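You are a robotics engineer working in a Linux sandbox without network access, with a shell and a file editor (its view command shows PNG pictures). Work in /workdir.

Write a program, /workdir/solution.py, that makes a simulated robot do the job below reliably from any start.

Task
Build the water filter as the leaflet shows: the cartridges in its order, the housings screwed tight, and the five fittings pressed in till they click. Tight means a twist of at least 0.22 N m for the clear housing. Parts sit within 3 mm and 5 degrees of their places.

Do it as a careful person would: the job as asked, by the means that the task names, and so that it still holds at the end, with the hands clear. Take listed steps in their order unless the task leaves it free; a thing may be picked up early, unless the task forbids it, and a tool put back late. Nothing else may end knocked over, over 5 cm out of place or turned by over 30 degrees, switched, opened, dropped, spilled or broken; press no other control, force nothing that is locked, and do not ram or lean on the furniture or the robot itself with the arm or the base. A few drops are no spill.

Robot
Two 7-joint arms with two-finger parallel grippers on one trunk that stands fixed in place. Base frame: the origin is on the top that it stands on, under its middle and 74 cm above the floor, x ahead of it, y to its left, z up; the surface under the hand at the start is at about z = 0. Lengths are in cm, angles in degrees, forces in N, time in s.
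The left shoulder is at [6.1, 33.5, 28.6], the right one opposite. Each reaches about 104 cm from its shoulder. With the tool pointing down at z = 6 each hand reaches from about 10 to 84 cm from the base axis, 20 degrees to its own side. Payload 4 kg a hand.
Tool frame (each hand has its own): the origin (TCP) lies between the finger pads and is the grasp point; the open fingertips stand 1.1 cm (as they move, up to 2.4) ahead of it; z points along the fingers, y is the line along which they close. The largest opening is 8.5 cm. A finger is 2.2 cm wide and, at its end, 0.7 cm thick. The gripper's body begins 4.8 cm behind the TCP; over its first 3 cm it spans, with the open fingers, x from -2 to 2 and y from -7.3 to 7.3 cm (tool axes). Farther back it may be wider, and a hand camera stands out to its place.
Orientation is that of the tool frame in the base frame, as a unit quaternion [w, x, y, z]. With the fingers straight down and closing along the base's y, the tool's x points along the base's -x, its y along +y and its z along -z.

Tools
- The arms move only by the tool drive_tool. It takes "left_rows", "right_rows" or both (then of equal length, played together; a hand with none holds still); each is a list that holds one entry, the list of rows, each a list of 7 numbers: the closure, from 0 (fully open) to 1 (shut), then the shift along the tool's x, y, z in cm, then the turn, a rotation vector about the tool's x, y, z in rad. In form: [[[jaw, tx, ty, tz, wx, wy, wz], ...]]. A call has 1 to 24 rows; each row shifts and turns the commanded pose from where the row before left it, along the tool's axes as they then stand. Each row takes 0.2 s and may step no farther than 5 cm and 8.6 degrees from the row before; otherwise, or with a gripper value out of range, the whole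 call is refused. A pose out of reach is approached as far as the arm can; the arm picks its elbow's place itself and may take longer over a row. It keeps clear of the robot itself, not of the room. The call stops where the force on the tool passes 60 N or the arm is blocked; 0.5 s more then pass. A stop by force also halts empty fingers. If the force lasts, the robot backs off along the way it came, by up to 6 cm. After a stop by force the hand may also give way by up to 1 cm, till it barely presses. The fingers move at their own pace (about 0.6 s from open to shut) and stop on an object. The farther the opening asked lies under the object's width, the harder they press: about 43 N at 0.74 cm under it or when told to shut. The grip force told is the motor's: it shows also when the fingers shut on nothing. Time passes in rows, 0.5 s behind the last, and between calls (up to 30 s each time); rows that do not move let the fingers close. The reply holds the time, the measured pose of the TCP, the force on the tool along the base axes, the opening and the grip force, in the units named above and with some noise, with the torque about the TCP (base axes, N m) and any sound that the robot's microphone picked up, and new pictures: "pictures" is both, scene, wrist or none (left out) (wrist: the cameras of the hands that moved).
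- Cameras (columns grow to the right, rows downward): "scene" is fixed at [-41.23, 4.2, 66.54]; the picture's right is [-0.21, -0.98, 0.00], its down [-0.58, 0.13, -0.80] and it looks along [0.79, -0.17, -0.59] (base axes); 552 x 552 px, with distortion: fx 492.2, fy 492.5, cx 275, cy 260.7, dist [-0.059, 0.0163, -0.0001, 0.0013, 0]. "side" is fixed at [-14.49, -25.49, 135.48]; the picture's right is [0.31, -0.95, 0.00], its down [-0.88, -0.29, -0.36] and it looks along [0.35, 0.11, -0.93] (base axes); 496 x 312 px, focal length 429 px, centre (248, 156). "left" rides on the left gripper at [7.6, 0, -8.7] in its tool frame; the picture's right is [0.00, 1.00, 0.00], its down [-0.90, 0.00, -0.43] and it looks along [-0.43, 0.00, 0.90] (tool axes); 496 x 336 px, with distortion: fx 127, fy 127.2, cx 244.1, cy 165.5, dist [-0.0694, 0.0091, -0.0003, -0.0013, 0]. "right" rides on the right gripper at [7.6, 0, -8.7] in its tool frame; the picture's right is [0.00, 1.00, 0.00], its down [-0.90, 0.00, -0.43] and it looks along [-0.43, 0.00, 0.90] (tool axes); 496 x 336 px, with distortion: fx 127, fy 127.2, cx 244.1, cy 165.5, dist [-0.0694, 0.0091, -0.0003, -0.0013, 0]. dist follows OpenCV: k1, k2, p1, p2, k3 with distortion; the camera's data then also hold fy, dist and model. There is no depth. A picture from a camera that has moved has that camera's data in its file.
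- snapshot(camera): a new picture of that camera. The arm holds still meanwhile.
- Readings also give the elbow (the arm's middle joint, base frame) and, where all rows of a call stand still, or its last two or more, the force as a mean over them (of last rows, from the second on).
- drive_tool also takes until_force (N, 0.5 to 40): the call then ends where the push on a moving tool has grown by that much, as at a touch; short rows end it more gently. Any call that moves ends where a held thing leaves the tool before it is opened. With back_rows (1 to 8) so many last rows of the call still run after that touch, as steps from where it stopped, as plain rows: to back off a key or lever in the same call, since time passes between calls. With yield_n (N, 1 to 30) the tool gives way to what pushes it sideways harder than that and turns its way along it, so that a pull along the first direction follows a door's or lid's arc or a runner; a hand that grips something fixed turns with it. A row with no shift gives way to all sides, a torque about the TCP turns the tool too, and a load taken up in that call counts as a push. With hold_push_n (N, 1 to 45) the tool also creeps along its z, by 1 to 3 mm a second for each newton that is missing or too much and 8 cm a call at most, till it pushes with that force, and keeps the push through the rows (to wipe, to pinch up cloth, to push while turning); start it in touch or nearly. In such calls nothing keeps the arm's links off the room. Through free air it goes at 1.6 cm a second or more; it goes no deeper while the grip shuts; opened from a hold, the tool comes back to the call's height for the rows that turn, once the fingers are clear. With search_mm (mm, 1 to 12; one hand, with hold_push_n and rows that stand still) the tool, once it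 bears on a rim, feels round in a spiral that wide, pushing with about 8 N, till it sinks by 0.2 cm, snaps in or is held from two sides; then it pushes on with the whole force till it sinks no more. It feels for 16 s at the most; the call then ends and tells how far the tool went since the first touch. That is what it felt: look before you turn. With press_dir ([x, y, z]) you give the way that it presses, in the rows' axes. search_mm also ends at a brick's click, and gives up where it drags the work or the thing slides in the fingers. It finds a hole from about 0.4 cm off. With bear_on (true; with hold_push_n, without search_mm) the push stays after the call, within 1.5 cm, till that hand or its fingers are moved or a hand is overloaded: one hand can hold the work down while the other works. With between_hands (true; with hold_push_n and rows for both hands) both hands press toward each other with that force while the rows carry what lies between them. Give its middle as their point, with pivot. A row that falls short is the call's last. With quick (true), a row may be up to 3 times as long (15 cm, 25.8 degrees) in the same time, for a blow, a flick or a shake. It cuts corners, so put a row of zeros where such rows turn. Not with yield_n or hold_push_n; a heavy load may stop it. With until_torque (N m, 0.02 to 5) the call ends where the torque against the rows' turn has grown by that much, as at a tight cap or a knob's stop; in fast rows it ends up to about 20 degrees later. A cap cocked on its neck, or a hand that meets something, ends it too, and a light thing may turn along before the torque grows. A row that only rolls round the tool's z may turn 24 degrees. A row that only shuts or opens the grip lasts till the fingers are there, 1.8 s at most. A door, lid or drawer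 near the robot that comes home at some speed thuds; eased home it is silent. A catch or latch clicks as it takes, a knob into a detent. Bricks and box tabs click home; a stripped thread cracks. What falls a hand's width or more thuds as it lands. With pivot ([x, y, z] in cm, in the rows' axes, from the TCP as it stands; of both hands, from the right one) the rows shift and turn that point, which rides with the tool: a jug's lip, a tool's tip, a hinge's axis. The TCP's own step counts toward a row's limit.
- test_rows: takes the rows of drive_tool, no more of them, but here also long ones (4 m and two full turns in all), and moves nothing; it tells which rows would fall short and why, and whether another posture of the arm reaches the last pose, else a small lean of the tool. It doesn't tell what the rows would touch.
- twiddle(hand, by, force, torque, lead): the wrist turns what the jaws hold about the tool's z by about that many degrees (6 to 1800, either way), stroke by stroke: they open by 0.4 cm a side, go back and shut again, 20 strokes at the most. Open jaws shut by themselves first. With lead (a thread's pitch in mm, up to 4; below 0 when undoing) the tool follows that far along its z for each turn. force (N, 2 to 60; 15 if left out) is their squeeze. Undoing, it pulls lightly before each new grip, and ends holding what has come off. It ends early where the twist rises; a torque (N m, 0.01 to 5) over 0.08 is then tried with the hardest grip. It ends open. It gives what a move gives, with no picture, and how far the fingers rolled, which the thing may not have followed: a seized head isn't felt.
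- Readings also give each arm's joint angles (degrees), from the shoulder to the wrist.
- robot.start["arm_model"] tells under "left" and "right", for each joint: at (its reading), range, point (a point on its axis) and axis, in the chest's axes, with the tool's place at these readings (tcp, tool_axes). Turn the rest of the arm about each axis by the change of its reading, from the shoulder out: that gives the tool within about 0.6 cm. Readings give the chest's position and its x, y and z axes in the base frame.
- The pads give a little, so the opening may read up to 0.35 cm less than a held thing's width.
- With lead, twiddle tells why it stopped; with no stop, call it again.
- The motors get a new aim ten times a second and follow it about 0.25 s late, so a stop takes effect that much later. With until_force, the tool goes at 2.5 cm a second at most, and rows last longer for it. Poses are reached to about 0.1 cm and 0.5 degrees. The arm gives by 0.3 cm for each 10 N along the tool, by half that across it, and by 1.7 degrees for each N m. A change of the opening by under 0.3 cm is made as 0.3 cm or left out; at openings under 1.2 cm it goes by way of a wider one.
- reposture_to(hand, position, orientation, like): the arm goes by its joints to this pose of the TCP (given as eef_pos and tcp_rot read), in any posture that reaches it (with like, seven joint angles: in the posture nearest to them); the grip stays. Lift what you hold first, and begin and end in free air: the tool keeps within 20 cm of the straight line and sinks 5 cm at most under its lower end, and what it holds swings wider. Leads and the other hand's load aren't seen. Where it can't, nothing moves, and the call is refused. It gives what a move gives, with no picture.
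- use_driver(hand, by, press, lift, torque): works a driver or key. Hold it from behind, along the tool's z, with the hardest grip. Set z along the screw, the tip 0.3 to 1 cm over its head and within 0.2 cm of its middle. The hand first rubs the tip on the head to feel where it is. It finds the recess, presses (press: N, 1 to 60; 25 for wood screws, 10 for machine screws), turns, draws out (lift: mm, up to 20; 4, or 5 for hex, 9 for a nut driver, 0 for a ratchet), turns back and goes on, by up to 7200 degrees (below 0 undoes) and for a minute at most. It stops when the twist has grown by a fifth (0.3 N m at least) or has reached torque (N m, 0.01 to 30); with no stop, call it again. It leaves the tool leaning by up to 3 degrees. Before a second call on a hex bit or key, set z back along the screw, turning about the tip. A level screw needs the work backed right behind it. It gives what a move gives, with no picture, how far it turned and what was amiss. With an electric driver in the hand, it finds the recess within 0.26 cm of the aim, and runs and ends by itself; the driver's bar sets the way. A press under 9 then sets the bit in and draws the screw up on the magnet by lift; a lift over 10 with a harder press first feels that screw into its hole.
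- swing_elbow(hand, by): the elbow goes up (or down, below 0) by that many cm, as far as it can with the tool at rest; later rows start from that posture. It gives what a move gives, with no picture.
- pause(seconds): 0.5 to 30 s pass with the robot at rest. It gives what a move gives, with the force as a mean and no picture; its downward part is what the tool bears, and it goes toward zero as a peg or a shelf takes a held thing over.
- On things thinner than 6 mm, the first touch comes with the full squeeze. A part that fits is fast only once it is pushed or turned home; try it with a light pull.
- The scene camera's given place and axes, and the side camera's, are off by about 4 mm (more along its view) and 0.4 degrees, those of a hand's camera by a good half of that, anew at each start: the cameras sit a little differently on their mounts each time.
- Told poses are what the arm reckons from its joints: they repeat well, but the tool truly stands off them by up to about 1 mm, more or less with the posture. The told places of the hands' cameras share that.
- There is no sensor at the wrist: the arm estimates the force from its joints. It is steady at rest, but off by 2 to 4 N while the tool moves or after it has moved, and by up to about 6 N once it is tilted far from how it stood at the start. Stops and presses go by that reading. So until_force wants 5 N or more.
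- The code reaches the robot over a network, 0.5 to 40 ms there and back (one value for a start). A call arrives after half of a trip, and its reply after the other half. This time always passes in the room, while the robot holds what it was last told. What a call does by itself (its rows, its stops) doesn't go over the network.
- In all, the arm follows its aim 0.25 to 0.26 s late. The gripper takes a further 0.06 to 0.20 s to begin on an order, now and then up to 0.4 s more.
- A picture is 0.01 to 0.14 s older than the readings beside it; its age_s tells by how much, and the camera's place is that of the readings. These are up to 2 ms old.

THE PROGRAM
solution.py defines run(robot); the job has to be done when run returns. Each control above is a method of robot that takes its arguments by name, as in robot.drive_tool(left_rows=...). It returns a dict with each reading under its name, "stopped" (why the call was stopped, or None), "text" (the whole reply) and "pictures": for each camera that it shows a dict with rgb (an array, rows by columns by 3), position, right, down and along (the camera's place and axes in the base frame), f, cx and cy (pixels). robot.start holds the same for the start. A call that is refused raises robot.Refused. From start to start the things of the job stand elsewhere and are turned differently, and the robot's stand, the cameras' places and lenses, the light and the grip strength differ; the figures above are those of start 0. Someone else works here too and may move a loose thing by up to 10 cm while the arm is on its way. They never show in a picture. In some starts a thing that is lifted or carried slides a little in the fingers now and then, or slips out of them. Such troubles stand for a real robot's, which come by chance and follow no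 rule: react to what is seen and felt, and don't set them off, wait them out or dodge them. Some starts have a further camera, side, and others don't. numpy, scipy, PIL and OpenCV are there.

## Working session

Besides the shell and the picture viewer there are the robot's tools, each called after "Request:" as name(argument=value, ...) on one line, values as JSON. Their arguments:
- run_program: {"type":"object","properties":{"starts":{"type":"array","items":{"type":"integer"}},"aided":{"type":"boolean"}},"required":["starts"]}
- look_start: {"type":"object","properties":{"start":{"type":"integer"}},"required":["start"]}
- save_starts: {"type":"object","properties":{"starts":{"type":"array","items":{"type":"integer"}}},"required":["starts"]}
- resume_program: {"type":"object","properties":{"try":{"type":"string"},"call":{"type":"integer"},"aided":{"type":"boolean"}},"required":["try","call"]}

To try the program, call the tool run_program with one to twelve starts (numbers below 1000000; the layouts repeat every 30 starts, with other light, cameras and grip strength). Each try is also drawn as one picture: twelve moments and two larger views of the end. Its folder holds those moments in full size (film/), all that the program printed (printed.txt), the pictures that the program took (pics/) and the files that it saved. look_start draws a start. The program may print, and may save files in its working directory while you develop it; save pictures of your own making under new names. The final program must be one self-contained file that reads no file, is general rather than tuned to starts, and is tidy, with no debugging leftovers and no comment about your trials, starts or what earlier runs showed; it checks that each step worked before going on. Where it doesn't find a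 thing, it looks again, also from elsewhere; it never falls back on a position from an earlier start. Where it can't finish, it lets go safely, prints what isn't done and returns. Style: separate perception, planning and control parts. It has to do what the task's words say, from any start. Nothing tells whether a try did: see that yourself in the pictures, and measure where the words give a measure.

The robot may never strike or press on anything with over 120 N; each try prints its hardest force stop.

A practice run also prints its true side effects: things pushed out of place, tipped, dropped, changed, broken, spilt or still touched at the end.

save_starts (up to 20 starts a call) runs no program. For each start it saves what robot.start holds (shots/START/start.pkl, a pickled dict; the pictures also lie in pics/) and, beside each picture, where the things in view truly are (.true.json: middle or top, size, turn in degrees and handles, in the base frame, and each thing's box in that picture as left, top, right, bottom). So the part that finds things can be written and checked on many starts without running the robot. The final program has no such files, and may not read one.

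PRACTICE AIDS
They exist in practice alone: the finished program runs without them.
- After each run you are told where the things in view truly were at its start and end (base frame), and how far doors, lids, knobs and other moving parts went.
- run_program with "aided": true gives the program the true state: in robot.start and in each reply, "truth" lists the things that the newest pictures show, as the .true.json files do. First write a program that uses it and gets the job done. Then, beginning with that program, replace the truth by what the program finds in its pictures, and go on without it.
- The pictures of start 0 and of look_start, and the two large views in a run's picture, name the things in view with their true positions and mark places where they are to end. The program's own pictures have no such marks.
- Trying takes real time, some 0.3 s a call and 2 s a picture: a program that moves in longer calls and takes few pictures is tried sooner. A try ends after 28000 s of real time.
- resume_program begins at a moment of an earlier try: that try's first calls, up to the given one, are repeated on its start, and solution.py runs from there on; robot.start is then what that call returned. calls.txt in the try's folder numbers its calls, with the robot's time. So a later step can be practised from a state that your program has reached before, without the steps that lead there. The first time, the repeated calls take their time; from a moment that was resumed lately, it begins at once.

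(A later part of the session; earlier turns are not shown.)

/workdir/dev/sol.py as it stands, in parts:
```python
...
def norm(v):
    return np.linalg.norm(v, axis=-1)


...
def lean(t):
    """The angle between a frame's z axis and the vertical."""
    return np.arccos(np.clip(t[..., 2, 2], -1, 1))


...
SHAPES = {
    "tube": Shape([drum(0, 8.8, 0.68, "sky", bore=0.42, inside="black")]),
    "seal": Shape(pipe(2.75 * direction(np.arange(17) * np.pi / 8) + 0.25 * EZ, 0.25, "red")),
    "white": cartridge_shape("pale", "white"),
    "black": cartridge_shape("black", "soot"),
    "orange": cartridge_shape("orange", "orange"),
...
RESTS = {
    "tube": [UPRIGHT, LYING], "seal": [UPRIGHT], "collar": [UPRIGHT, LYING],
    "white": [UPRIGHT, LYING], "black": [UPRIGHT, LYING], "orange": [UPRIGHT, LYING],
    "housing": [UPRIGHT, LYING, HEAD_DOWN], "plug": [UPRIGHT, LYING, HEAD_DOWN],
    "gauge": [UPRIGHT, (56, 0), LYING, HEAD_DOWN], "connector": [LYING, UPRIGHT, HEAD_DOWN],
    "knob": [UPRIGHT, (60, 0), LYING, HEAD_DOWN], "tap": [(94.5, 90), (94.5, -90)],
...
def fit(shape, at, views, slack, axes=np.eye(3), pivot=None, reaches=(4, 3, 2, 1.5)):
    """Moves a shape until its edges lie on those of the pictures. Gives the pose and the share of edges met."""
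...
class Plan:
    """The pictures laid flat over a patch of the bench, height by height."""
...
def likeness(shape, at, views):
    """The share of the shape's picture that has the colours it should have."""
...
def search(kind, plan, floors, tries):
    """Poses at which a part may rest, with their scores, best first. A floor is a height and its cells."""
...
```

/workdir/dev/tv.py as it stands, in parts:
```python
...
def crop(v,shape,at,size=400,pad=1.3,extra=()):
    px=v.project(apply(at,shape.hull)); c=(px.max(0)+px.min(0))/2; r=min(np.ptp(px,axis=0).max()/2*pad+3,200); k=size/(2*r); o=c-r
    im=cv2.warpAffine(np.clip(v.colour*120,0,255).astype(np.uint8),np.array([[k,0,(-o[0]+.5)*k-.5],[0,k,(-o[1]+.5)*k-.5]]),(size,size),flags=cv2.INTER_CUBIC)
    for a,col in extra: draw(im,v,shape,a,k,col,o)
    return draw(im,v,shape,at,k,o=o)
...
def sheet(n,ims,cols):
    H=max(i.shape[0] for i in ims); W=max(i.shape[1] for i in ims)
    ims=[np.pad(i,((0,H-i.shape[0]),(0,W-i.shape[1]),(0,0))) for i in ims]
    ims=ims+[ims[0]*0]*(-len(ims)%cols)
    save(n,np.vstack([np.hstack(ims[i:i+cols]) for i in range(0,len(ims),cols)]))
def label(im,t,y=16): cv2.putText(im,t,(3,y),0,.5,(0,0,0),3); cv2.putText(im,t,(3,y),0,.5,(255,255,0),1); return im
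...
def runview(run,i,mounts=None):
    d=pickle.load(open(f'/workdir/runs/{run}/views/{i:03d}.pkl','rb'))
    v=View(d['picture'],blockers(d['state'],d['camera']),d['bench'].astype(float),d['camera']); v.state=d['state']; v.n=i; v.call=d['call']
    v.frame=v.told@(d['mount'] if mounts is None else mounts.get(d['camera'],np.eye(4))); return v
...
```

View /workdir/v/a.png

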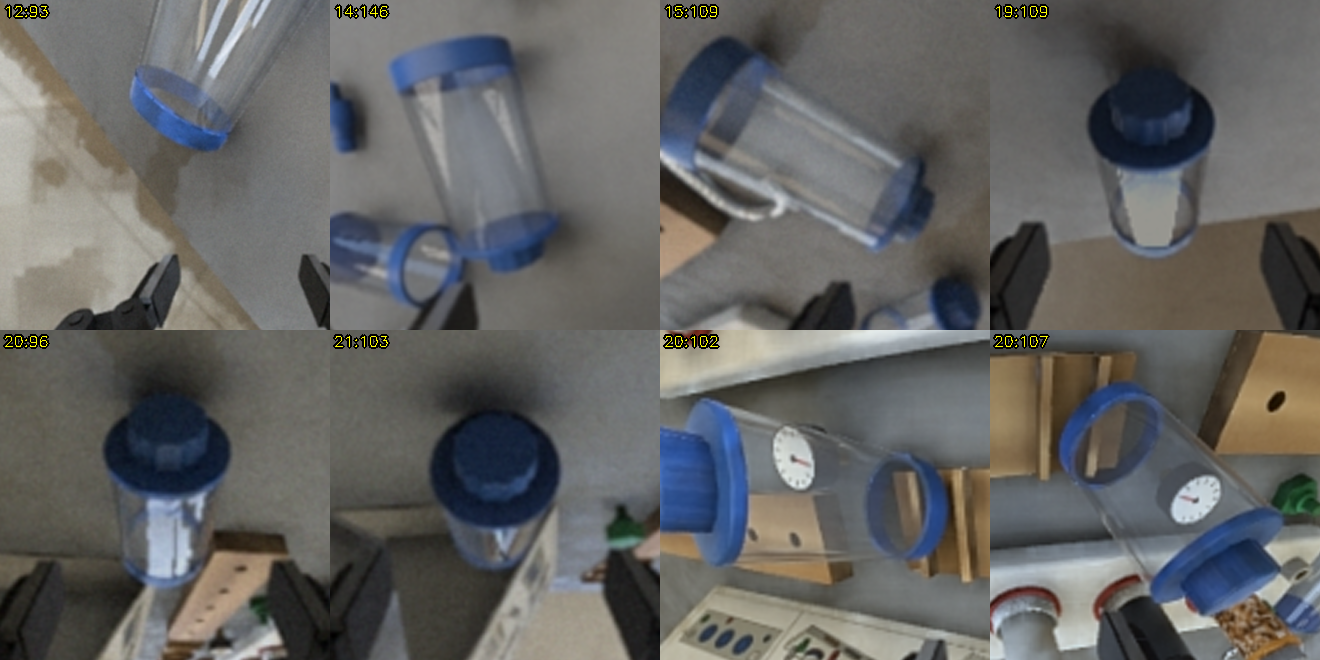

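```bash
cd /workdir/dev; cat > t33.py <<'P'
from tv import *
import sys
ims=[]
for a in sys.argv[3:]:
    run,i,c=a.split(':'); vs=[runview(sys.argv[1]+'_start'+run,int(j)) for j in i.split(',')]; c=np.array([float(x) for x in c.split(',')]); kind=sys.argv[2]
    plan=Plan(vs,c[:2]-11,c[:2]+11,0.3); near=norm((plan.points-c)[...,:2])<3
    f=search(kind,plan,[(0.,near,RESTS[kind])],2); sc,at=f[0]; v=vs[-1]; sh=SHAPES[kind]
    a2,sup=fit(sh,at,[v],[0]*6,reaches=(1.5,)); a3,s3=fit(sh,at,[v],[.5,.5,.5,.1,.1,.1])
    print(a,np.array([s for s,_ in f]),'sup %.2f like %.2f free %.2f'%(sup,likeness(sh,at,[v]),s3),(a3-at)[:3,3],np.degrees(lean(a3)).round())
    ims.append(label(crop(v,sh,at,330),run+':'+i))
sheet('a',ims,min(4,len(ims)))
P
python3 t33.py 028 housing 14:146:28.7,-20,2.8 15:109:35.3,-28,2.8 19:108,109:42.5,48.6,2.8 20:95,96:51,-23.6,2.8; grep -h "locate" ../runs/028_*/log.txt | awk '$4<0.27||$6<0.2{printf "%s %s %s; ",substr($2,1,3),$4,$6}'
```

```text
14:146:28.7,-20,2.8 [0.26 0.09 0.02 0.02 0.01 0.01] sup 0.31 like 0.71 free 0.32 [-0.02  0.01 -0.29] 89.0
15:109:35.3,-28,2.8 [0.04 0.02 0.01] sup 0.06 like 0.38 free 0.07 [-0.07 -0.03 -0.05] 88.0
19:108,109:42.5,48.6,2.8 [0.33 0.05 0.03 0.01 0.  ] sup 0.15 like 0.75 free 0.29 [0.25 0.14 0.14] 91.0
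20:95,96:51,-23.6,2.8 [0.34 0.04 0.03 0.02 0.01] sup 0.14 like 0.94 free 0.34 [-0.05  0.16  0.23] 91.0
hou 0.10 0.09; kno 0.31 0.19; hou 0.19 0.20; hou 0.41 0.12; hou 0.35 0.12; hou 0.38 0.10; tap 0.26 0.26; tap 0.22 0.20; tap 0.13 0.11; tap 0.13 0.18; tap 0.26 0.26; tap 0.24 0.18; kno 0.39 0.03; col 0.23 0.21; col 0.25 0.26; col 0.20 0.21; hou 0.17 0.16; hou 0.18 0.16; hou 0.18 0.17; hou 0.15 0.14; hou 0.16 0.15; hou 0.18 0.16; hou 0.19 0.17; hou 0.18 0.16; hou 0.20 0.18; hou 0.19 0.17; hou 0.18 0.17; hou 0.18 0.17; hou 0.18 0.16; hou 0.20 0.18; hou 0.19 0.17; hou 0.19 0.18; whi 0.22 0.06; whi 0.13 0.12; whi 0.18 0.09; whi 0.10 0.10; whi 0.11 0.10; whi 0.13 0.11; whi 0.17 0.16; plu 0.45 0.11; tap 0.20 0.21; tap 0.20 0.11; tap 0.19 0.19; tap 0.22 0.11; tap 0.07 0.07; tap 0.24 0.24; tap 0.17 0.06; tap 0.18 0.24; tap 0.22 0.22; sea 0.26 0.24; sea 0.26 0.25; sea 0.26 0.24; hou 0.36 0.12; hou 0.34 0.19; hou 0.37 0.13; hou 0.07 0.07; kno 0.40 0.12; kno 0.39 0.17; hou 0.27 0.16; kno 0.25 0.29; kno 0.00 0.00; kno 0.23 0.21; kno 0.22 0.20; 
```

View /workdir/v/a.png

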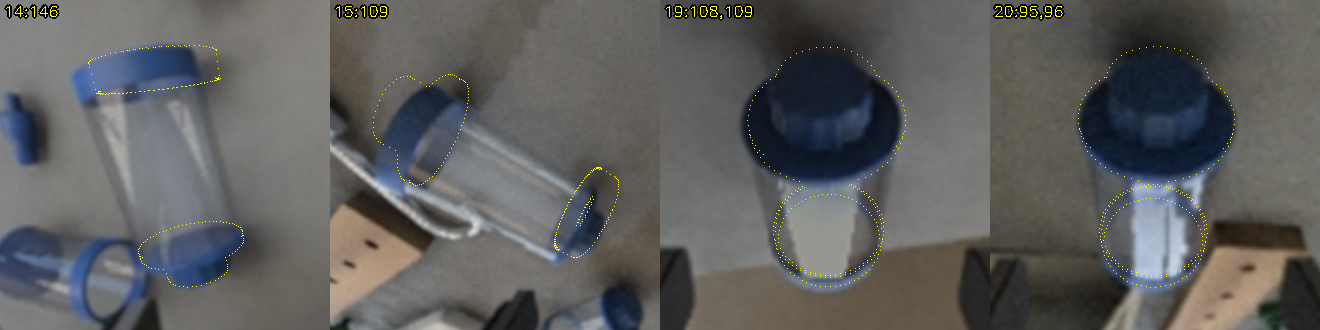

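```bash
cd /workdir/dev; wc -l src/*; cat src/a_common.py src/c_robot.py src/e_motion.py
```

```text
   120 src/a_common.py
   246 src/b_models.py
   158 src/c_robot.py
   485 src/d_perception.py
   250 src/e_motion.py
   168 src/f_world.py
   281 src/fg_grips.py
    99 src/g_rig.py
   186 src/h_pilot.py
   192 src/i_scout.py
   470 src/j_builder.py
    32 src/k_run.py
  2687 total
"""Builds the water filter as its leaflet shows.

The file has five parts: geometry, the models of the things, perception, planning and control.
Lengths are in cm, angles in radians unless a name says otherwise, poses are 4 x 4 matrices.
"""
import os

os.environ.setdefault("OMP_NUM_THREADS", "1")
os.environ.setdefault("OPENBLAS_NUM_THREADS", "1")

from dataclasses import dataclass, replace
from functools import lru_cache
from itertools import permutations

import cv2
import numpy as np
from scipy.spatial.distance import cdist
from scipy.spatial.transform import Rotation

cv2.setNumThreads(1)

# ======================================================================================
# Geometry
# ======================================================================================

EX, EY, EZ = np.eye(3)
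DEG = np.pi / 180
DOWN = np.diag([-1.0, 1.0, -1.0])
HANDS = ("left", "right")


def norm(v):
    return np.linalg.norm(v, axis=-1)


def unit(v):
    return v / np.maximum(norm(v), 1e-9)[..., None]


def dot(a, b):
    return (a * b).sum(-1)


def wrap(angle):
    return (angle + np.pi) % (2 * np.pi) - np.pi


def heading(v):
    return np.arctan2(v[..., 1], v[..., 0])


def direction(angle):
    return np.stack([np.cos(angle), np.sin(angle), np.zeros_like(angle)], -1)


def about(axis, angle):
    """Rotation matrices about one unit axis by one angle or an array of them."""
    x, y, z = axis
    k = np.array([[0, -z, y], [z, 0, -x], [-y, x, 0.0]])
    angle = np.asarray(angle, float)[..., None, None]
    return np.eye(3) + np.sin(angle) * k + (1 - np.cos(angle)) * (k @ k)


def from_rotvec(v):
    v = np.asarray(v, float)
    return Rotation.from_rotvec(v.reshape(-1, 3)).as_matrix().reshape(v.shape[:-1] + (3, 3))


def to_rotvec(r):
    return Rotation.from_matrix(r.reshape(-1, 3, 3)).as_rotvec().reshape(r.shape[:-2] + (3,))


def swing(a, b):
    """The smallest rotation that takes the direction a to the direction b."""
    axis = np.cross(a, b)
    return from_rotvec(unit(axis) * np.arctan2(norm(axis), dot(a, b))[..., None])


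def pose(position=(0.0, 0.0, 0.0), rotation=np.eye(3)):
    position = np.asarray(position, float)
    out = np.zeros(np.broadcast_shapes(position.shape[:-1], rotation.shape[:-2]) + (4, 4))
    out[..., :3, :3], out[..., :3, 3], out[..., 3, 3] = rotation, position, 1
    return out


def inverse(t):
    r = np.swapaxes(t[..., :3, :3], -1, -2)
    return pose(-(r @ t[..., :3, 3:])[..., 0], r)


def apply(t, points):
    """Points of a frame in its parent; for a stack of poses, one set of points per pose."""
    points = np.asarray(points, float)
    if points.ndim == 1:
        return t[..., :3, :3] @ points + t[..., :3, 3]
    return points @ np.swapaxes(t[..., :3, :3], -1, -2) + t[..., None, :3, 3]


def shifted(t, by):
    return pose(t[..., :3, 3] + by, t[..., :3, :3])


def turned(t, rotation, point):
    """The pose t after a rotation (in the parent's axes) about a point."""
    arm = (t[..., :3, 3] - point)[..., None]
    return pose((rotation @ arm)[..., 0] + point, rotation @ t[..., :3, :3])


def spun(angle):
    return pose(rotation=about(EZ, angle))


def lean(t):
    """The angle between a frame's z axis and the vertical."""
    return np.arccos(np.clip(t[..., 2, 2], -1, 1))


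def grid(*axes):
    """All combinations of the values given, one array for each argument."""
    return [a.ravel() for a in np.meshgrid(*axes, indexing="ij")]
# The hand, in the tool's frame. Bodies are sets of balls: rows of x, y, z, radius.
FULL_OPENING, PAD_LENGTH, PAD_HALF_WIDTH = 8.5, 3.75, 1.1
CAMERA_AT = np.array([7.6, 0.0, -8.7])


def tip_reach(opening):
    """How far the fingertips stand ahead of the TCP."""
    return np.sqrt(5.7 ** 2 - (3.7 - (FULL_OPENING - opening) / 2) ** 2) - 3.24


def balls(xs, ys, zs, radius):
    points = np.stack(grid(xs, ys, zs), -1)
    return np.c_[points, np.full(len(points), radius)]


def strut(a, b, count, xs, radius):
    return np.concatenate([balls(xs, [y], [z], radius) for y, z in np.linspace(a, b, count)])


def finger_balls(opening):
    face, tip = opening / 2, tip_reach(opening)
    knee, heel = (face + 0.77, tip - 4.45), (face + 2.57, tip - 5.1)
    crank = (1 - opening / FULL_OPENING) * 0.8 - 0.12
    knuckle = (3.06 + 3.17 * np.cos(crank), -8.35 + 3.17 * np.sin(crank))
    one = np.concatenate([
        balls([-0.75, 0, 0.75], [face + 0.36], tip - np.array([0.36, 1.1, 1.85]), 0.36),
        balls([-1.1, 1.1], [face, face + 0.7], [tip], 0.0),
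        balls([-0.65, 0.65], [face + 0.68], tip - np.array([2.5, 3.4]), 0.68),
        strut(knee, heel, 3, [-1.25, 0, 1.25], 0.72),
        strut(heel, knuckle, 5, [-1.25, 0, 1.25], 0.72)[3:],
        strut((1.32, -7.75), knee, 6, [-1.25, 1.25], 0.7)[4:-2]])
    return np.concatenate([one, one * [1, -1, 1, 1]])


PALM = np.concatenate([
    balls([0], [-1, 1], [-6.7], 1.95), balls([0], [-2.6, 0, 2.6], [-8.3], 2.1),
    balls([-1.9, 1.9], [-1.2, 1.2], [-10.7], 1.9), balls([0], [0], [-12.2, -14.5], 4.0),
    balls([-4.4], [-1.3, 1.3], [-9.5, -11.0], 1.5), balls([6.6], [-3.0, 0, 3.0], [-15.6], 2.4)])
CAMERA_BODY = np.array([[8.4, 0, -10.1, 2.1], [5.5, 0, -11.8, 1.2]])


def hand_balls(opening):
    return np.concatenate([finger_balls(opening), PALM, CAMERA_BODY])


def moved(t, body):
    points = apply(t, body[:, :3])
    return np.concatenate([points, np.broadcast_to(body[:, 3:], points.shape[:-1] + (1,))], -1)


MAST_FOOT = np.concatenate([
    np.c_[2.9 * direction(np.arange(10) * np.pi / 5) + 2.2 * EZ, np.full(10, 2.6)], balls([0], [0], [6], 3.0),
    balls(np.linspace(-9.8, 6.5, 11), [-1.5, 1.5], [9.8], 1.4)])
MAST_POLE = np.concatenate([np.c_[np.linspace((0.5, 0, 12), (-18, 0, 78), 24), np.full(24, 2.4)],
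                            balls([-13], [-4.5, 4.5], [82], 6.0)])


class Arm:
    """Kinematics of one arm. All methods take stacks of joint vectors or poses."""

    LINKS = ((1, 0.0, 6.0), (2, 0.2, 5.2), (2, 0.38, 4.9), (2, 0.56, 4.9), (2, 0.76, 5.0), (3, 0.0, 6.6),
             (4, 0.28, 4.9), (4, 0.5, 4.4), (4, 0.73, 4.3), (5, 0.0, 5.6), (6, 0.2, 4.2), (6, 0.34, 4.0),
             (6, 0.46, 4.0))

    def __init__(self, model, chest):
        self.limits = np.radians(model["range"])
        self.points, self.axes = np.array(model["point"]) + chest, unit(np.array(model["axis"]))
        self.tool = pose(np.array(model["tcp"]) + chest,
                         Rotation.from_matrix(np.array(model["tool_axes"]).T).as_matrix())
        for i in range(6, -1, -1):
            back = about(self.axes[i], -np.radians(model["at"][i]))
            self.points[i:] = (self.points[i:] - self.points[i]) @ back.T + self.points[i]
            self.axes[i:] = self.axes[i:] @ back.T
            self.tool = turned(self.tool, back, self.points[i])
        self.shoulder = self.points[1]
        self.upper, self.fore, self.hand = np.diff(np.r_[self.points[1::2, 2], self.tool[2, 3]])
        self.column = balls(self.points[:1, 0], self.points[:1, 1], np.arange(1, 30, 3.5), 5.2)
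        self.radii = np.array([link[2] for link in self.LINKS])
        self.dead_ends = []

    def _chain(self, q):
        rotation, shift = np.eye(3), np.zeros(3)
        points, axes = [], []
        for i in range(7):
            points.append(np.broadcast_to(rotation @ self.points[i] + shift, q.shape[:-1] + (3,)))
            rotation = rotation @ about(self.axes[i], q[..., i])
            shift = points[-1] - rotation @ self.points[i]
            axes.append(rotation @ self.axes[i])
        return np.stack(points, -2), np.stack(axes, -2), pose(shift, rotation) @ self.tool

    def forward(self, q):
        return self._chain(q)[2]

    def link_balls(self, q):
        points, _, tool = self._chain(q)
        stops = [points[..., 1, :], points[..., 3, :], points[..., 5, :], tool[..., :3, 3]]
        centres = np.stack([stops[(j - 1) // 2] * (1 - f) + stops[(j + 1) // 2] * f for j, f, _ in self.LINKS], -2)
        return np.concatenate([centres, np.broadcast_to(self.radii[:, None], centres.shape[:-1] + (1,))], -1)

    def body(self, q, opening):
        return np.concatenate([self.link_balls(q), moved(self.forward(q), hand_balls(opening))], -2)

    def follow(self, q, target, rounds=2):
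        """The joints that reach the target with the least motion, as the robot picks them, and the miss."""
        for _ in range(rounds):
            points, axes, tool = self._chain(q)
            e = target[..., :3, :3] @ np.swapaxes(tool[..., :3, :3], -1, -2)
            error = np.concatenate([(target - tool)[..., :3, 3] / 30,
                                    (e[..., [2, 0, 1], [1, 2, 0]] - e[..., [1, 2, 0], [2, 0, 1]]) / 2], -1)
            jt = np.concatenate([np.cross(axes, tool[..., None, :3, 3] - points) / 30, axes], -1)
            gram = np.swapaxes(jt, -1, -2) @ jt + 1e-3 * np.eye(6)
            q = q + (jt @ np.linalg.solve(gram, error[..., None]))[..., 0]
        return q, norm(error) * 30

    def wrist(self, tool):
        return tool[..., :3, 3] - self.hand * tool[..., :3, 2]

    def _elbow_axes(self, wrist):
        line = unit(wrist - self.shoulder)
        up = unit(EZ - line * line[..., 2:])
        return line, up, np.cross(up, line)

    def swivel(self, q):
        """How far the elbow is swung from its highest place about the line from shoulder to wrist."""
        points = self._chain(q)[0]
        _, up, side = self._elbow_axes(points[..., 5, :])
        elbow = points[..., 3, :] - self.shoulder
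        return np.arctan2(dot(elbow, side), dot(elbow, up))

    def solve(self, tool, swivel, back_shoulder=False, back_wrist=False):
        """Joints for a tool pose and a swivel, good to a degree or two."""
        def angles(m, flip):
            a = np.stack([np.arctan2(m[..., 1, 2], m[..., 0, 2]), np.arccos(np.clip(m[..., 2, 2], -1, 1)),
                          np.arctan2(m[..., 2, 1], -m[..., 2, 0])], -1)
            return a * [1, -1, 1] + [np.pi, 0, np.pi] if flip else a

        wrist = self.wrist(tool)
        line, up, side = self._elbow_axes(wrist)
        bend = np.arccos(np.clip((norm(wrist - self.shoulder) ** 2 - self.upper ** 2 - self.fore ** 2)
                                 / (2 * self.upper * self.fore), -1, 1))
        out = np.cos(swivel)[..., None] * up + np.sin(swivel)[..., None] * side
        rise = np.arctan2(self.fore * np.sin(bend), self.upper + self.fore * np.cos(bend))[..., None]
        z, y = np.cos(rise) * line + np.sin(rise) * out, np.cross(out, line)
        upper = np.stack([np.cross(y, z), y, z], -1)
        rest = np.swapaxes(upper @ about(EY, bend), -1, -2) @ tool[..., :3, :3] @ self.tool[:3, :3].T
        q = np.concatenate([angles(upper, back_shoulder), np.broadcast_to(bend, z.shape[:-1])[..., None],
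                            angles(rest, back_wrist)], -1)
        return wrap(q * np.sign(self.axes.sum(1)))

    def backward(self, points):
        """A cost for reaching behind the shoulder, or across the mast."""
        outward = heading(points - self.shoulder) * np.sign(self.shoulder[1])
        return 0.15 * np.maximum(np.abs(outward - 12 * DEG) / DEG - 95, 0)

    def spare(self, q):
        """The least angle left to a joint's limit; the stretched elbow counts as a limit too."""
        room = np.minimum(q - self.limits[:, 0], self.limits[:, 1] - q)
        return np.minimum(room.min(-1), q[..., 3] - 14 * DEG)
# ======================================================================================
# Planning: free room and paths
# ======================================================================================

ROW_STEP, ROW_TURN, ROW_ROLL = 4.7, 8.2 * DEG, 23 * DEG
TRAVEL_MARGIN, TRAVEL_HEIGHT = 1.2, 13.0


class Block:
    """A box to keep clear of."""

    def __init__(self, frame, low, high, margin=0.0):
        self.frame = frame @ pose(np.add(low, high) / 2)
        self.half, self.margin = np.subtract(high, low) / 2, margin
        extent = np.abs(self.frame[:3, :3]) @ self.half + margin
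        self.low, self.high = self.frame[:3, 3] - extent, self.frame[:3, 3] + extent

    def distance(self, points):
        out = np.abs((points - self.frame[:3, 3]) @ self.frame[:3, :3]) - self.half
        return norm(np.maximum(out, 0)) + np.minimum(out.max(-1), 0) - self.margin


class Drums:
    """A shape to keep clear of."""

    def __init__(self, shape, at, margin=0.0):
        self.shape, self.back, self.margin = shape, inverse(at), margin
        hull = apply(at, shape.hull)
        self.low, self.high = hull.min(0) - margin, hull.max(0) + margin

    def distance(self, points):
        shape = self.shape
        line = apply(self.back, points)[:, None] - shape.a
        along = dot(line, shape.axis)
        out = np.sqrt(np.maximum(dot(line, line) - along ** 2, 0)) - shape.radius
        beyond = np.abs(along - shape.length / 2) - shape.length / 2
        inside = np.minimum(np.maximum(out, beyond), 0)
        return (np.hypot(np.maximum(out, 0), np.maximum(beyond, 0)) + inside).min(1) - self.margin


class Balls:
    """A part of the robot to keep clear of."""

    def __init__(self, body, margin=0.0):
        self.centres, self.radii = body[:, :3], body[:, 3] + margin
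        self.low = (self.centres - self.radii[:, None]).min(0)
        self.high = (self.centres + self.radii[:, None]).max(0)

    def distance(self, points):
        return (cdist(points, self.centres) - self.radii).min(1)


def gaps(solids, body, reach=3.0, bench=True):
    """The room between each ball and the nearest solid or the bench, up to the reach."""
    flat = body.reshape(-1, 4)
    points, radii = flat[:, :3], flat[:, 3]
    gap = np.minimum(points[:, 2] - radii, reach) if bench else np.full(len(flat), float(reach))
    if len(flat):
        low, high = (np.ascontiguousarray(points.T) + side * (radii + reach) for side in (-1, 1))
        least, most = low.min(1), high.max(1)
        for solid in solids:
            if (solid.low < most).all() and (solid.high > least).all():
                near = np.flatnonzero((low[1] < solid.high[1]) & (high[1] > solid.low[1]) & (low[2] < solid.high[2]))
                near = near[(low[0, near] < solid.high[0]) & (high[0, near] > solid.low[0])]
                if len(near):
                    gap[near] = np.minimum(gap[near], solid.distance(points[near]) - radii[near])
    return gap.reshape(body.shape[:-1])


def link_gap(arm, solids, q):
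    """The room round the arm's links; its column counts from the forearm on, its upper arm for the hand."""
    links, hand = arm.link_balls(q), moved(arm.forward(q), PALM[-9:])
    gap = np.minimum(gaps(solids, links[..., 2:, :]).min(-1), gaps([Balls(arm.column)], links[..., 7:, :]).min(-1))
    line = hand[..., :, None, :] - links[..., None, 1:5, :] * [1, 1, 1, -1]
    return np.minimum(gap, (norm(line[..., :3]) - line[..., 3]).min((-1, -2)))


def strain(arm, q):
    """A cost, in seconds, for postures near the joints' limits."""
    return 0.012 * np.maximum(22 - arm.spare(q) / DEG, 0) ** 2 + 0.6 * np.sum((q[..., ::2] / np.pi) ** 4, -1)


def reach_cost(arm, solids, tools):
    """How awkward each tool pose is for the arm in its best posture; infinite where it can't be had."""
    cost = np.full(tools.shape[:-2], np.inf)
    span = norm(arm.wrist(tools) - arm.shoulder)
    near = (span > 25.0) & (span < arm.upper + arm.fore - 1.0)
    swivels = np.array([0, -25, 25]) * DEG
    q = arm.solve(tools[near][:, None], swivels + np.zeros((near.sum(), 1)))
    bend = arm.limits[5, 1] - np.abs(q[..., 5])
    room = link_gap(arm, solids, q)
    each = 2 * np.abs(swivels) + 1.2 * (3 - room) + 0.1 * np.maximum(15 - bend / DEG, 0)
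    for azimuth in (92 * DEG, 112 * DEG):
        beyond = np.abs(q[..., 0]) > azimuth
        passing = np.c_[np.copysign(azimuth, q[beyond, 0]), q[beyond, 1:]]
        each[beyond] += 20 * (gaps(solids, arm.link_balls(passing)[:, 2:]).min(1, initial=3) < 0)
    each = np.where((bend > 4 * DEG) & (room > 0.5), each, np.inf).min(-1, initial=np.inf)
    cost[near] = (each + 0.6 * np.maximum(29 - span[near], 0) + 0.4 * np.maximum(span[near] - 67, 0)
                  + arm.backward(arm.wrist(tools[near])))
    for wrists in arm.dead_ends:
        cost[near] += 12 * ramp(cdist(arm.wrist(tools[near]), wrists).min(1), 12, 3)
    return cost


def rows_needed(poses, step=ROW_STEP, turn=ROW_TURN):
    """The rows that each leg between the poses takes."""
    a, b = poses[..., :-1, :, :], poses[..., 1:, :, :]
    cosine = (np.sum(a[..., :3, :3] * b[..., :3, :3], (-1, -2)) - 1) / 2
    return np.maximum(norm((b - a)[..., :3, 3]) / step, np.arccos(np.clip(cosine, -1, 1)) / turn)


def resample(poses, step=ROW_STEP, turn=ROW_TURN):
    """Evenly spaced poses along a chain of poses, from its first to its last."""
    poses = np.asarray(poses)
    marks = np.r_[0, np.cumsum(rows_needed(poses, step, turn) + 1e-6)]
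    place = np.interp(np.linspace(0, marks[-1], int(np.ceil(marks[-1])) + 1), marks, np.arange(len(poses)))
    leg = np.minimum(place.astype(int), len(poses) - 2)
    a, b, share = poses[leg], poses[leg + 1], (place - leg)[:, None]
    twist = to_rotvec(np.swapaxes(a[:, :3, :3], 1, 2) @ b[:, :3, :3])
    return pose(a[:, :3, 3] + share * (b - a)[:, :3, 3], a[:, :3, :3] @ from_rotvec(share * twist))


def tool_rotation(yaw, tilt=np.zeros(3)):
    """The tool pointing down, turned about the vertical and then tilted by a level rotation vector."""
    return from_rotvec(tilt) @ about(EZ, yaw) @ DOWN


def yaw_and_tilt(tool):
    tilt = swing(-EZ, tool[..., :3, 2])
    return heading((np.swapaxes(tilt, -1, -2) @ tool[..., :3, :3])[..., 1]) - np.pi / 2, to_rotvec(tilt)


def routes(arm, start, goals, laps, heights, bulges):
    """Chains of poses that rise, swing round the shoulder and sink; laps adds whole turns of the tool."""
    share = np.r_[0, 0, np.linspace(0, 1, 17), 1, 1]
    risen = np.r_[0, 0.5, np.ones(17), 0.5, 0]

    def blend(a, b):
        return a + np.multiply.outer(b - a, share)

    (yaw0, tilt0), (yaw1, tilt1) = yaw_and_tilt(start), yaw_and_tilt(goals)
    tilt = tilt0 + share[:, None] * (tilt1 - tilt0)[:, None]
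    rotation = tool_rotation(blend(yaw0, yaw0 + wrap(yaw1 - yaw0) + 2 * np.pi * laps), tilt)
    wrist0, wrist1 = arm.wrist(start) - arm.shoulder, arm.wrist(goals) - arm.shoulder
    radius = blend(norm(wrist0[:2]), norm(wrist1[:, :2])) + np.outer(bulges, np.sin(np.pi * share))
    tcp = arm.shoulder + radius[..., None] * direction(blend(heading(wrist0), heading(wrist1)))
    tcp = tcp + arm.hand * rotation[..., 2]
    low = blend(start[2, 3], goals[:, 2, 3])
    high = np.outer(np.maximum(start[2, 3], heights), 1 - share) + np.outer(np.maximum(goals[:, 2, 3], heights), share)
    tcp[..., 2] = low + risen * (high - low)
    return pose(tcp, rotation)


@dataclass
class Path:
    cost: float
    goal: int
    poses: np.ndarray
    joints: np.ndarray


def find_path(arm, solids, q, start, body, goals, costs, tails=None):
    """The cheapest free path to one of the goals, from which the arm can go on through that goal's tail."""
    own = solids + [Balls(arm.column, 0.5)]
    for bulges, lifts in (((0,), (0, 6, 13, 21)), ((-9, 0, 10), (0, 10, 20, 30))):
        index, laps, bulge, lift = grid(np.arange(len(goals)), (-1, 0, 1), bulges, lifts)
        turn = wrap(yaw_and_tilt(goals)[0] - yaw_and_tilt(start)[0])[index] + 2 * np.pi * laps
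        level = np.minimum(start[2, 3], goals[index, 2, 3])
        keep = (np.abs(turn) < 345 * DEG) & ((lift == 0) | (level + lift < 45))
        index, laps, bulge, lift, level = index[keep], laps[keep], bulge[keep], lift[keep], level[keep]
        chains = routes(arm, start, goals[index], laps, level + lift, bulge)
        moves = chains.shape[1]
        cost = costs[index] + 0.2 * rows_needed(chains).sum(1)
        if tails is not None:
            chains = np.concatenate([chains, tails[index]], 1)
        joints = np.zeros(chains.shape[:2] + (7,))
        joints[:, 0], alive = q, np.arange(len(chains))
        for k in range(1, chains.shape[1]):
            joints[alive, k], miss = arm.follow(joints[alive, k - 1], chains[alive, k], 2 if k < moves else 3)
            alive = alive[(arm.spare(joints[alive, k]) > min(3 * DEG, arm.spare(q) - 0.3 * DEG)) & (miss < 2.5)]
        ends = joints[alive, moves - 1:]
        cost[alive] += (strain(arm, ends).max(1) + 1.5 * arm.swivel(ends[:, 0]) ** 2
                        + 0.4 * np.abs(np.diff(joints[alive, :, :6], axis=1)).max(2).sum(1)
                        + 1.5 * np.maximum(12 * DEG - joints[alive, 1:, 1], 0).mean(1))
        best = None
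        for i in alive[np.argsort(cost[alive])][:150]:
            if best is not None and cost[i] > best.cost:
                break
            poses = resample(chains[i, :moves])
            extra = path_risk(arm, solids, own, body, poses, joints[i])
            if np.isfinite(extra) and (best is None or cost[i] + extra < best.cost):
                best = Path(cost[i] + extra, index[i], poses, joints[i, :moves])
        if best is not None:
            return best
    return None


def path_risk(arm, solids, own, body, poses, joints):
    """A cost for passing things closely or travelling low; infinite where the path isn't free."""
    swept = moved(resample(poses, 1.3, 5 * DEG), body)
    room = gaps(own, swept).min(1)
    ends = min(room[0], room[-1])
    if room.min() < min(TRAVEL_MARGIN, ends - 0.1):
        return np.inf
    links = link_gap(arm, solids, joints)
    if links.min() < min(0.8, links[0] - 0.1):
        return np.inf
    place = swept[:, :, :2].mean(1)
    away = np.minimum(norm(place - place[0]), norm(place - place[-1])) > 7
    low = np.maximum(TRAVEL_HEIGHT - (swept[..., 2] - swept[..., 3]).min(1), 0)
    return 1.0 * (ends - room.min()) + 1.0 * (3 - links.min()) + 0.02 * np.sum(low * away)


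def pick_goals(arm, solids, start, body, tools, costs, count=20):
    """The indices of the most promising tool poses that are free and in reach, and what each costs."""
    costs = costs + reach_cost(arm, solids, tools)
    good = np.flatnonzero(np.isfinite(costs))
    room = gaps(solids + [Balls(arm.column, 0.5)], moved(tools[good], body)).min(1, initial=3)
    costs[good] += np.where(room > TRAVEL_MARGIN, 0.5 * (3 - room), np.inf)
    trip = 0.2 * rows_needed(np.stack([np.broadcast_to(start, tools.shape), tools], 1))[:, 0]
    order = np.argsort(costs + 0.6 * trip)[:count]
    order = order[np.isfinite(costs[order])]
    return order, costs[order]


def looking_poses(solids, target, distance, earlier=(), yaw=None):
    """Tool poses whose camera has the target in view, and how poor each view is."""
    tilts = np.concatenate([np.zeros((1, 3))] + [size * DEG * direction(np.arange(6) * np.pi / 3) for size in (22, 42)])
    yaws, tilt, side, far = grid(np.arange(12) * np.pi / 6, np.arange(len(tilts)), (-0.42, 0, 0.42), (1.0, 1.45))
    rotation = tool_rotation(yaws, tilts[tilt])
    ray = (rotation @ unit(np.stack([np.full_like(side, -0.2), side, np.ones_like(side)], -1))[..., None])[..., 0]
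    eye = target - distance * far[:, None] * ray
    cost = 2 * norm(tilts[tilt]) + 5 * (far - 1) + 12 * np.maximum(np.arccos(-ray[:, 2]) - 40 * DEG, 0)
    for other in earlier:
        apart = np.arccos(np.clip(ray @ unit(target - other), -1, 1))
        cost += 10 * np.maximum(42 * DEG - apart, 0)
    if yaw is not None:
        cost += 8 * np.abs(wrap(yaws - yaw))
    sight = target - np.linspace(2.5, distance, 9)[:, None] * ray[:, None]
    room = gaps(solids, np.concatenate([sight, np.zeros(sight.shape[:2] + (1,))], -1), bench=False).min(1)
    return pose(eye - rotation @ CAMERA_AT, rotation), cost + 3 * np.maximum(1.5 - room, 0) + 8 * (room < 0)


def resting_poses(arm):
    """High poses round the arm's shoulder, on its own side, where it can wait."""
    angle, size, yaw = grid(np.array([-25, 0, 25, 50, 80, 110, 135]) * DEG * np.sign(arm.shoulder[1]), np.arange(4),
                            np.arange(4) * np.pi / 2)
    radius, z = np.array([(34, 17), (40, 24), (48, 22), (46, 36)])[size].T
    tcp = arm.shoulder * [1, 1, 0] + radius[:, None] * direction(angle) + z[:, None] * EZ
    return pose(tcp, tool_rotation(yaw + angle))
```

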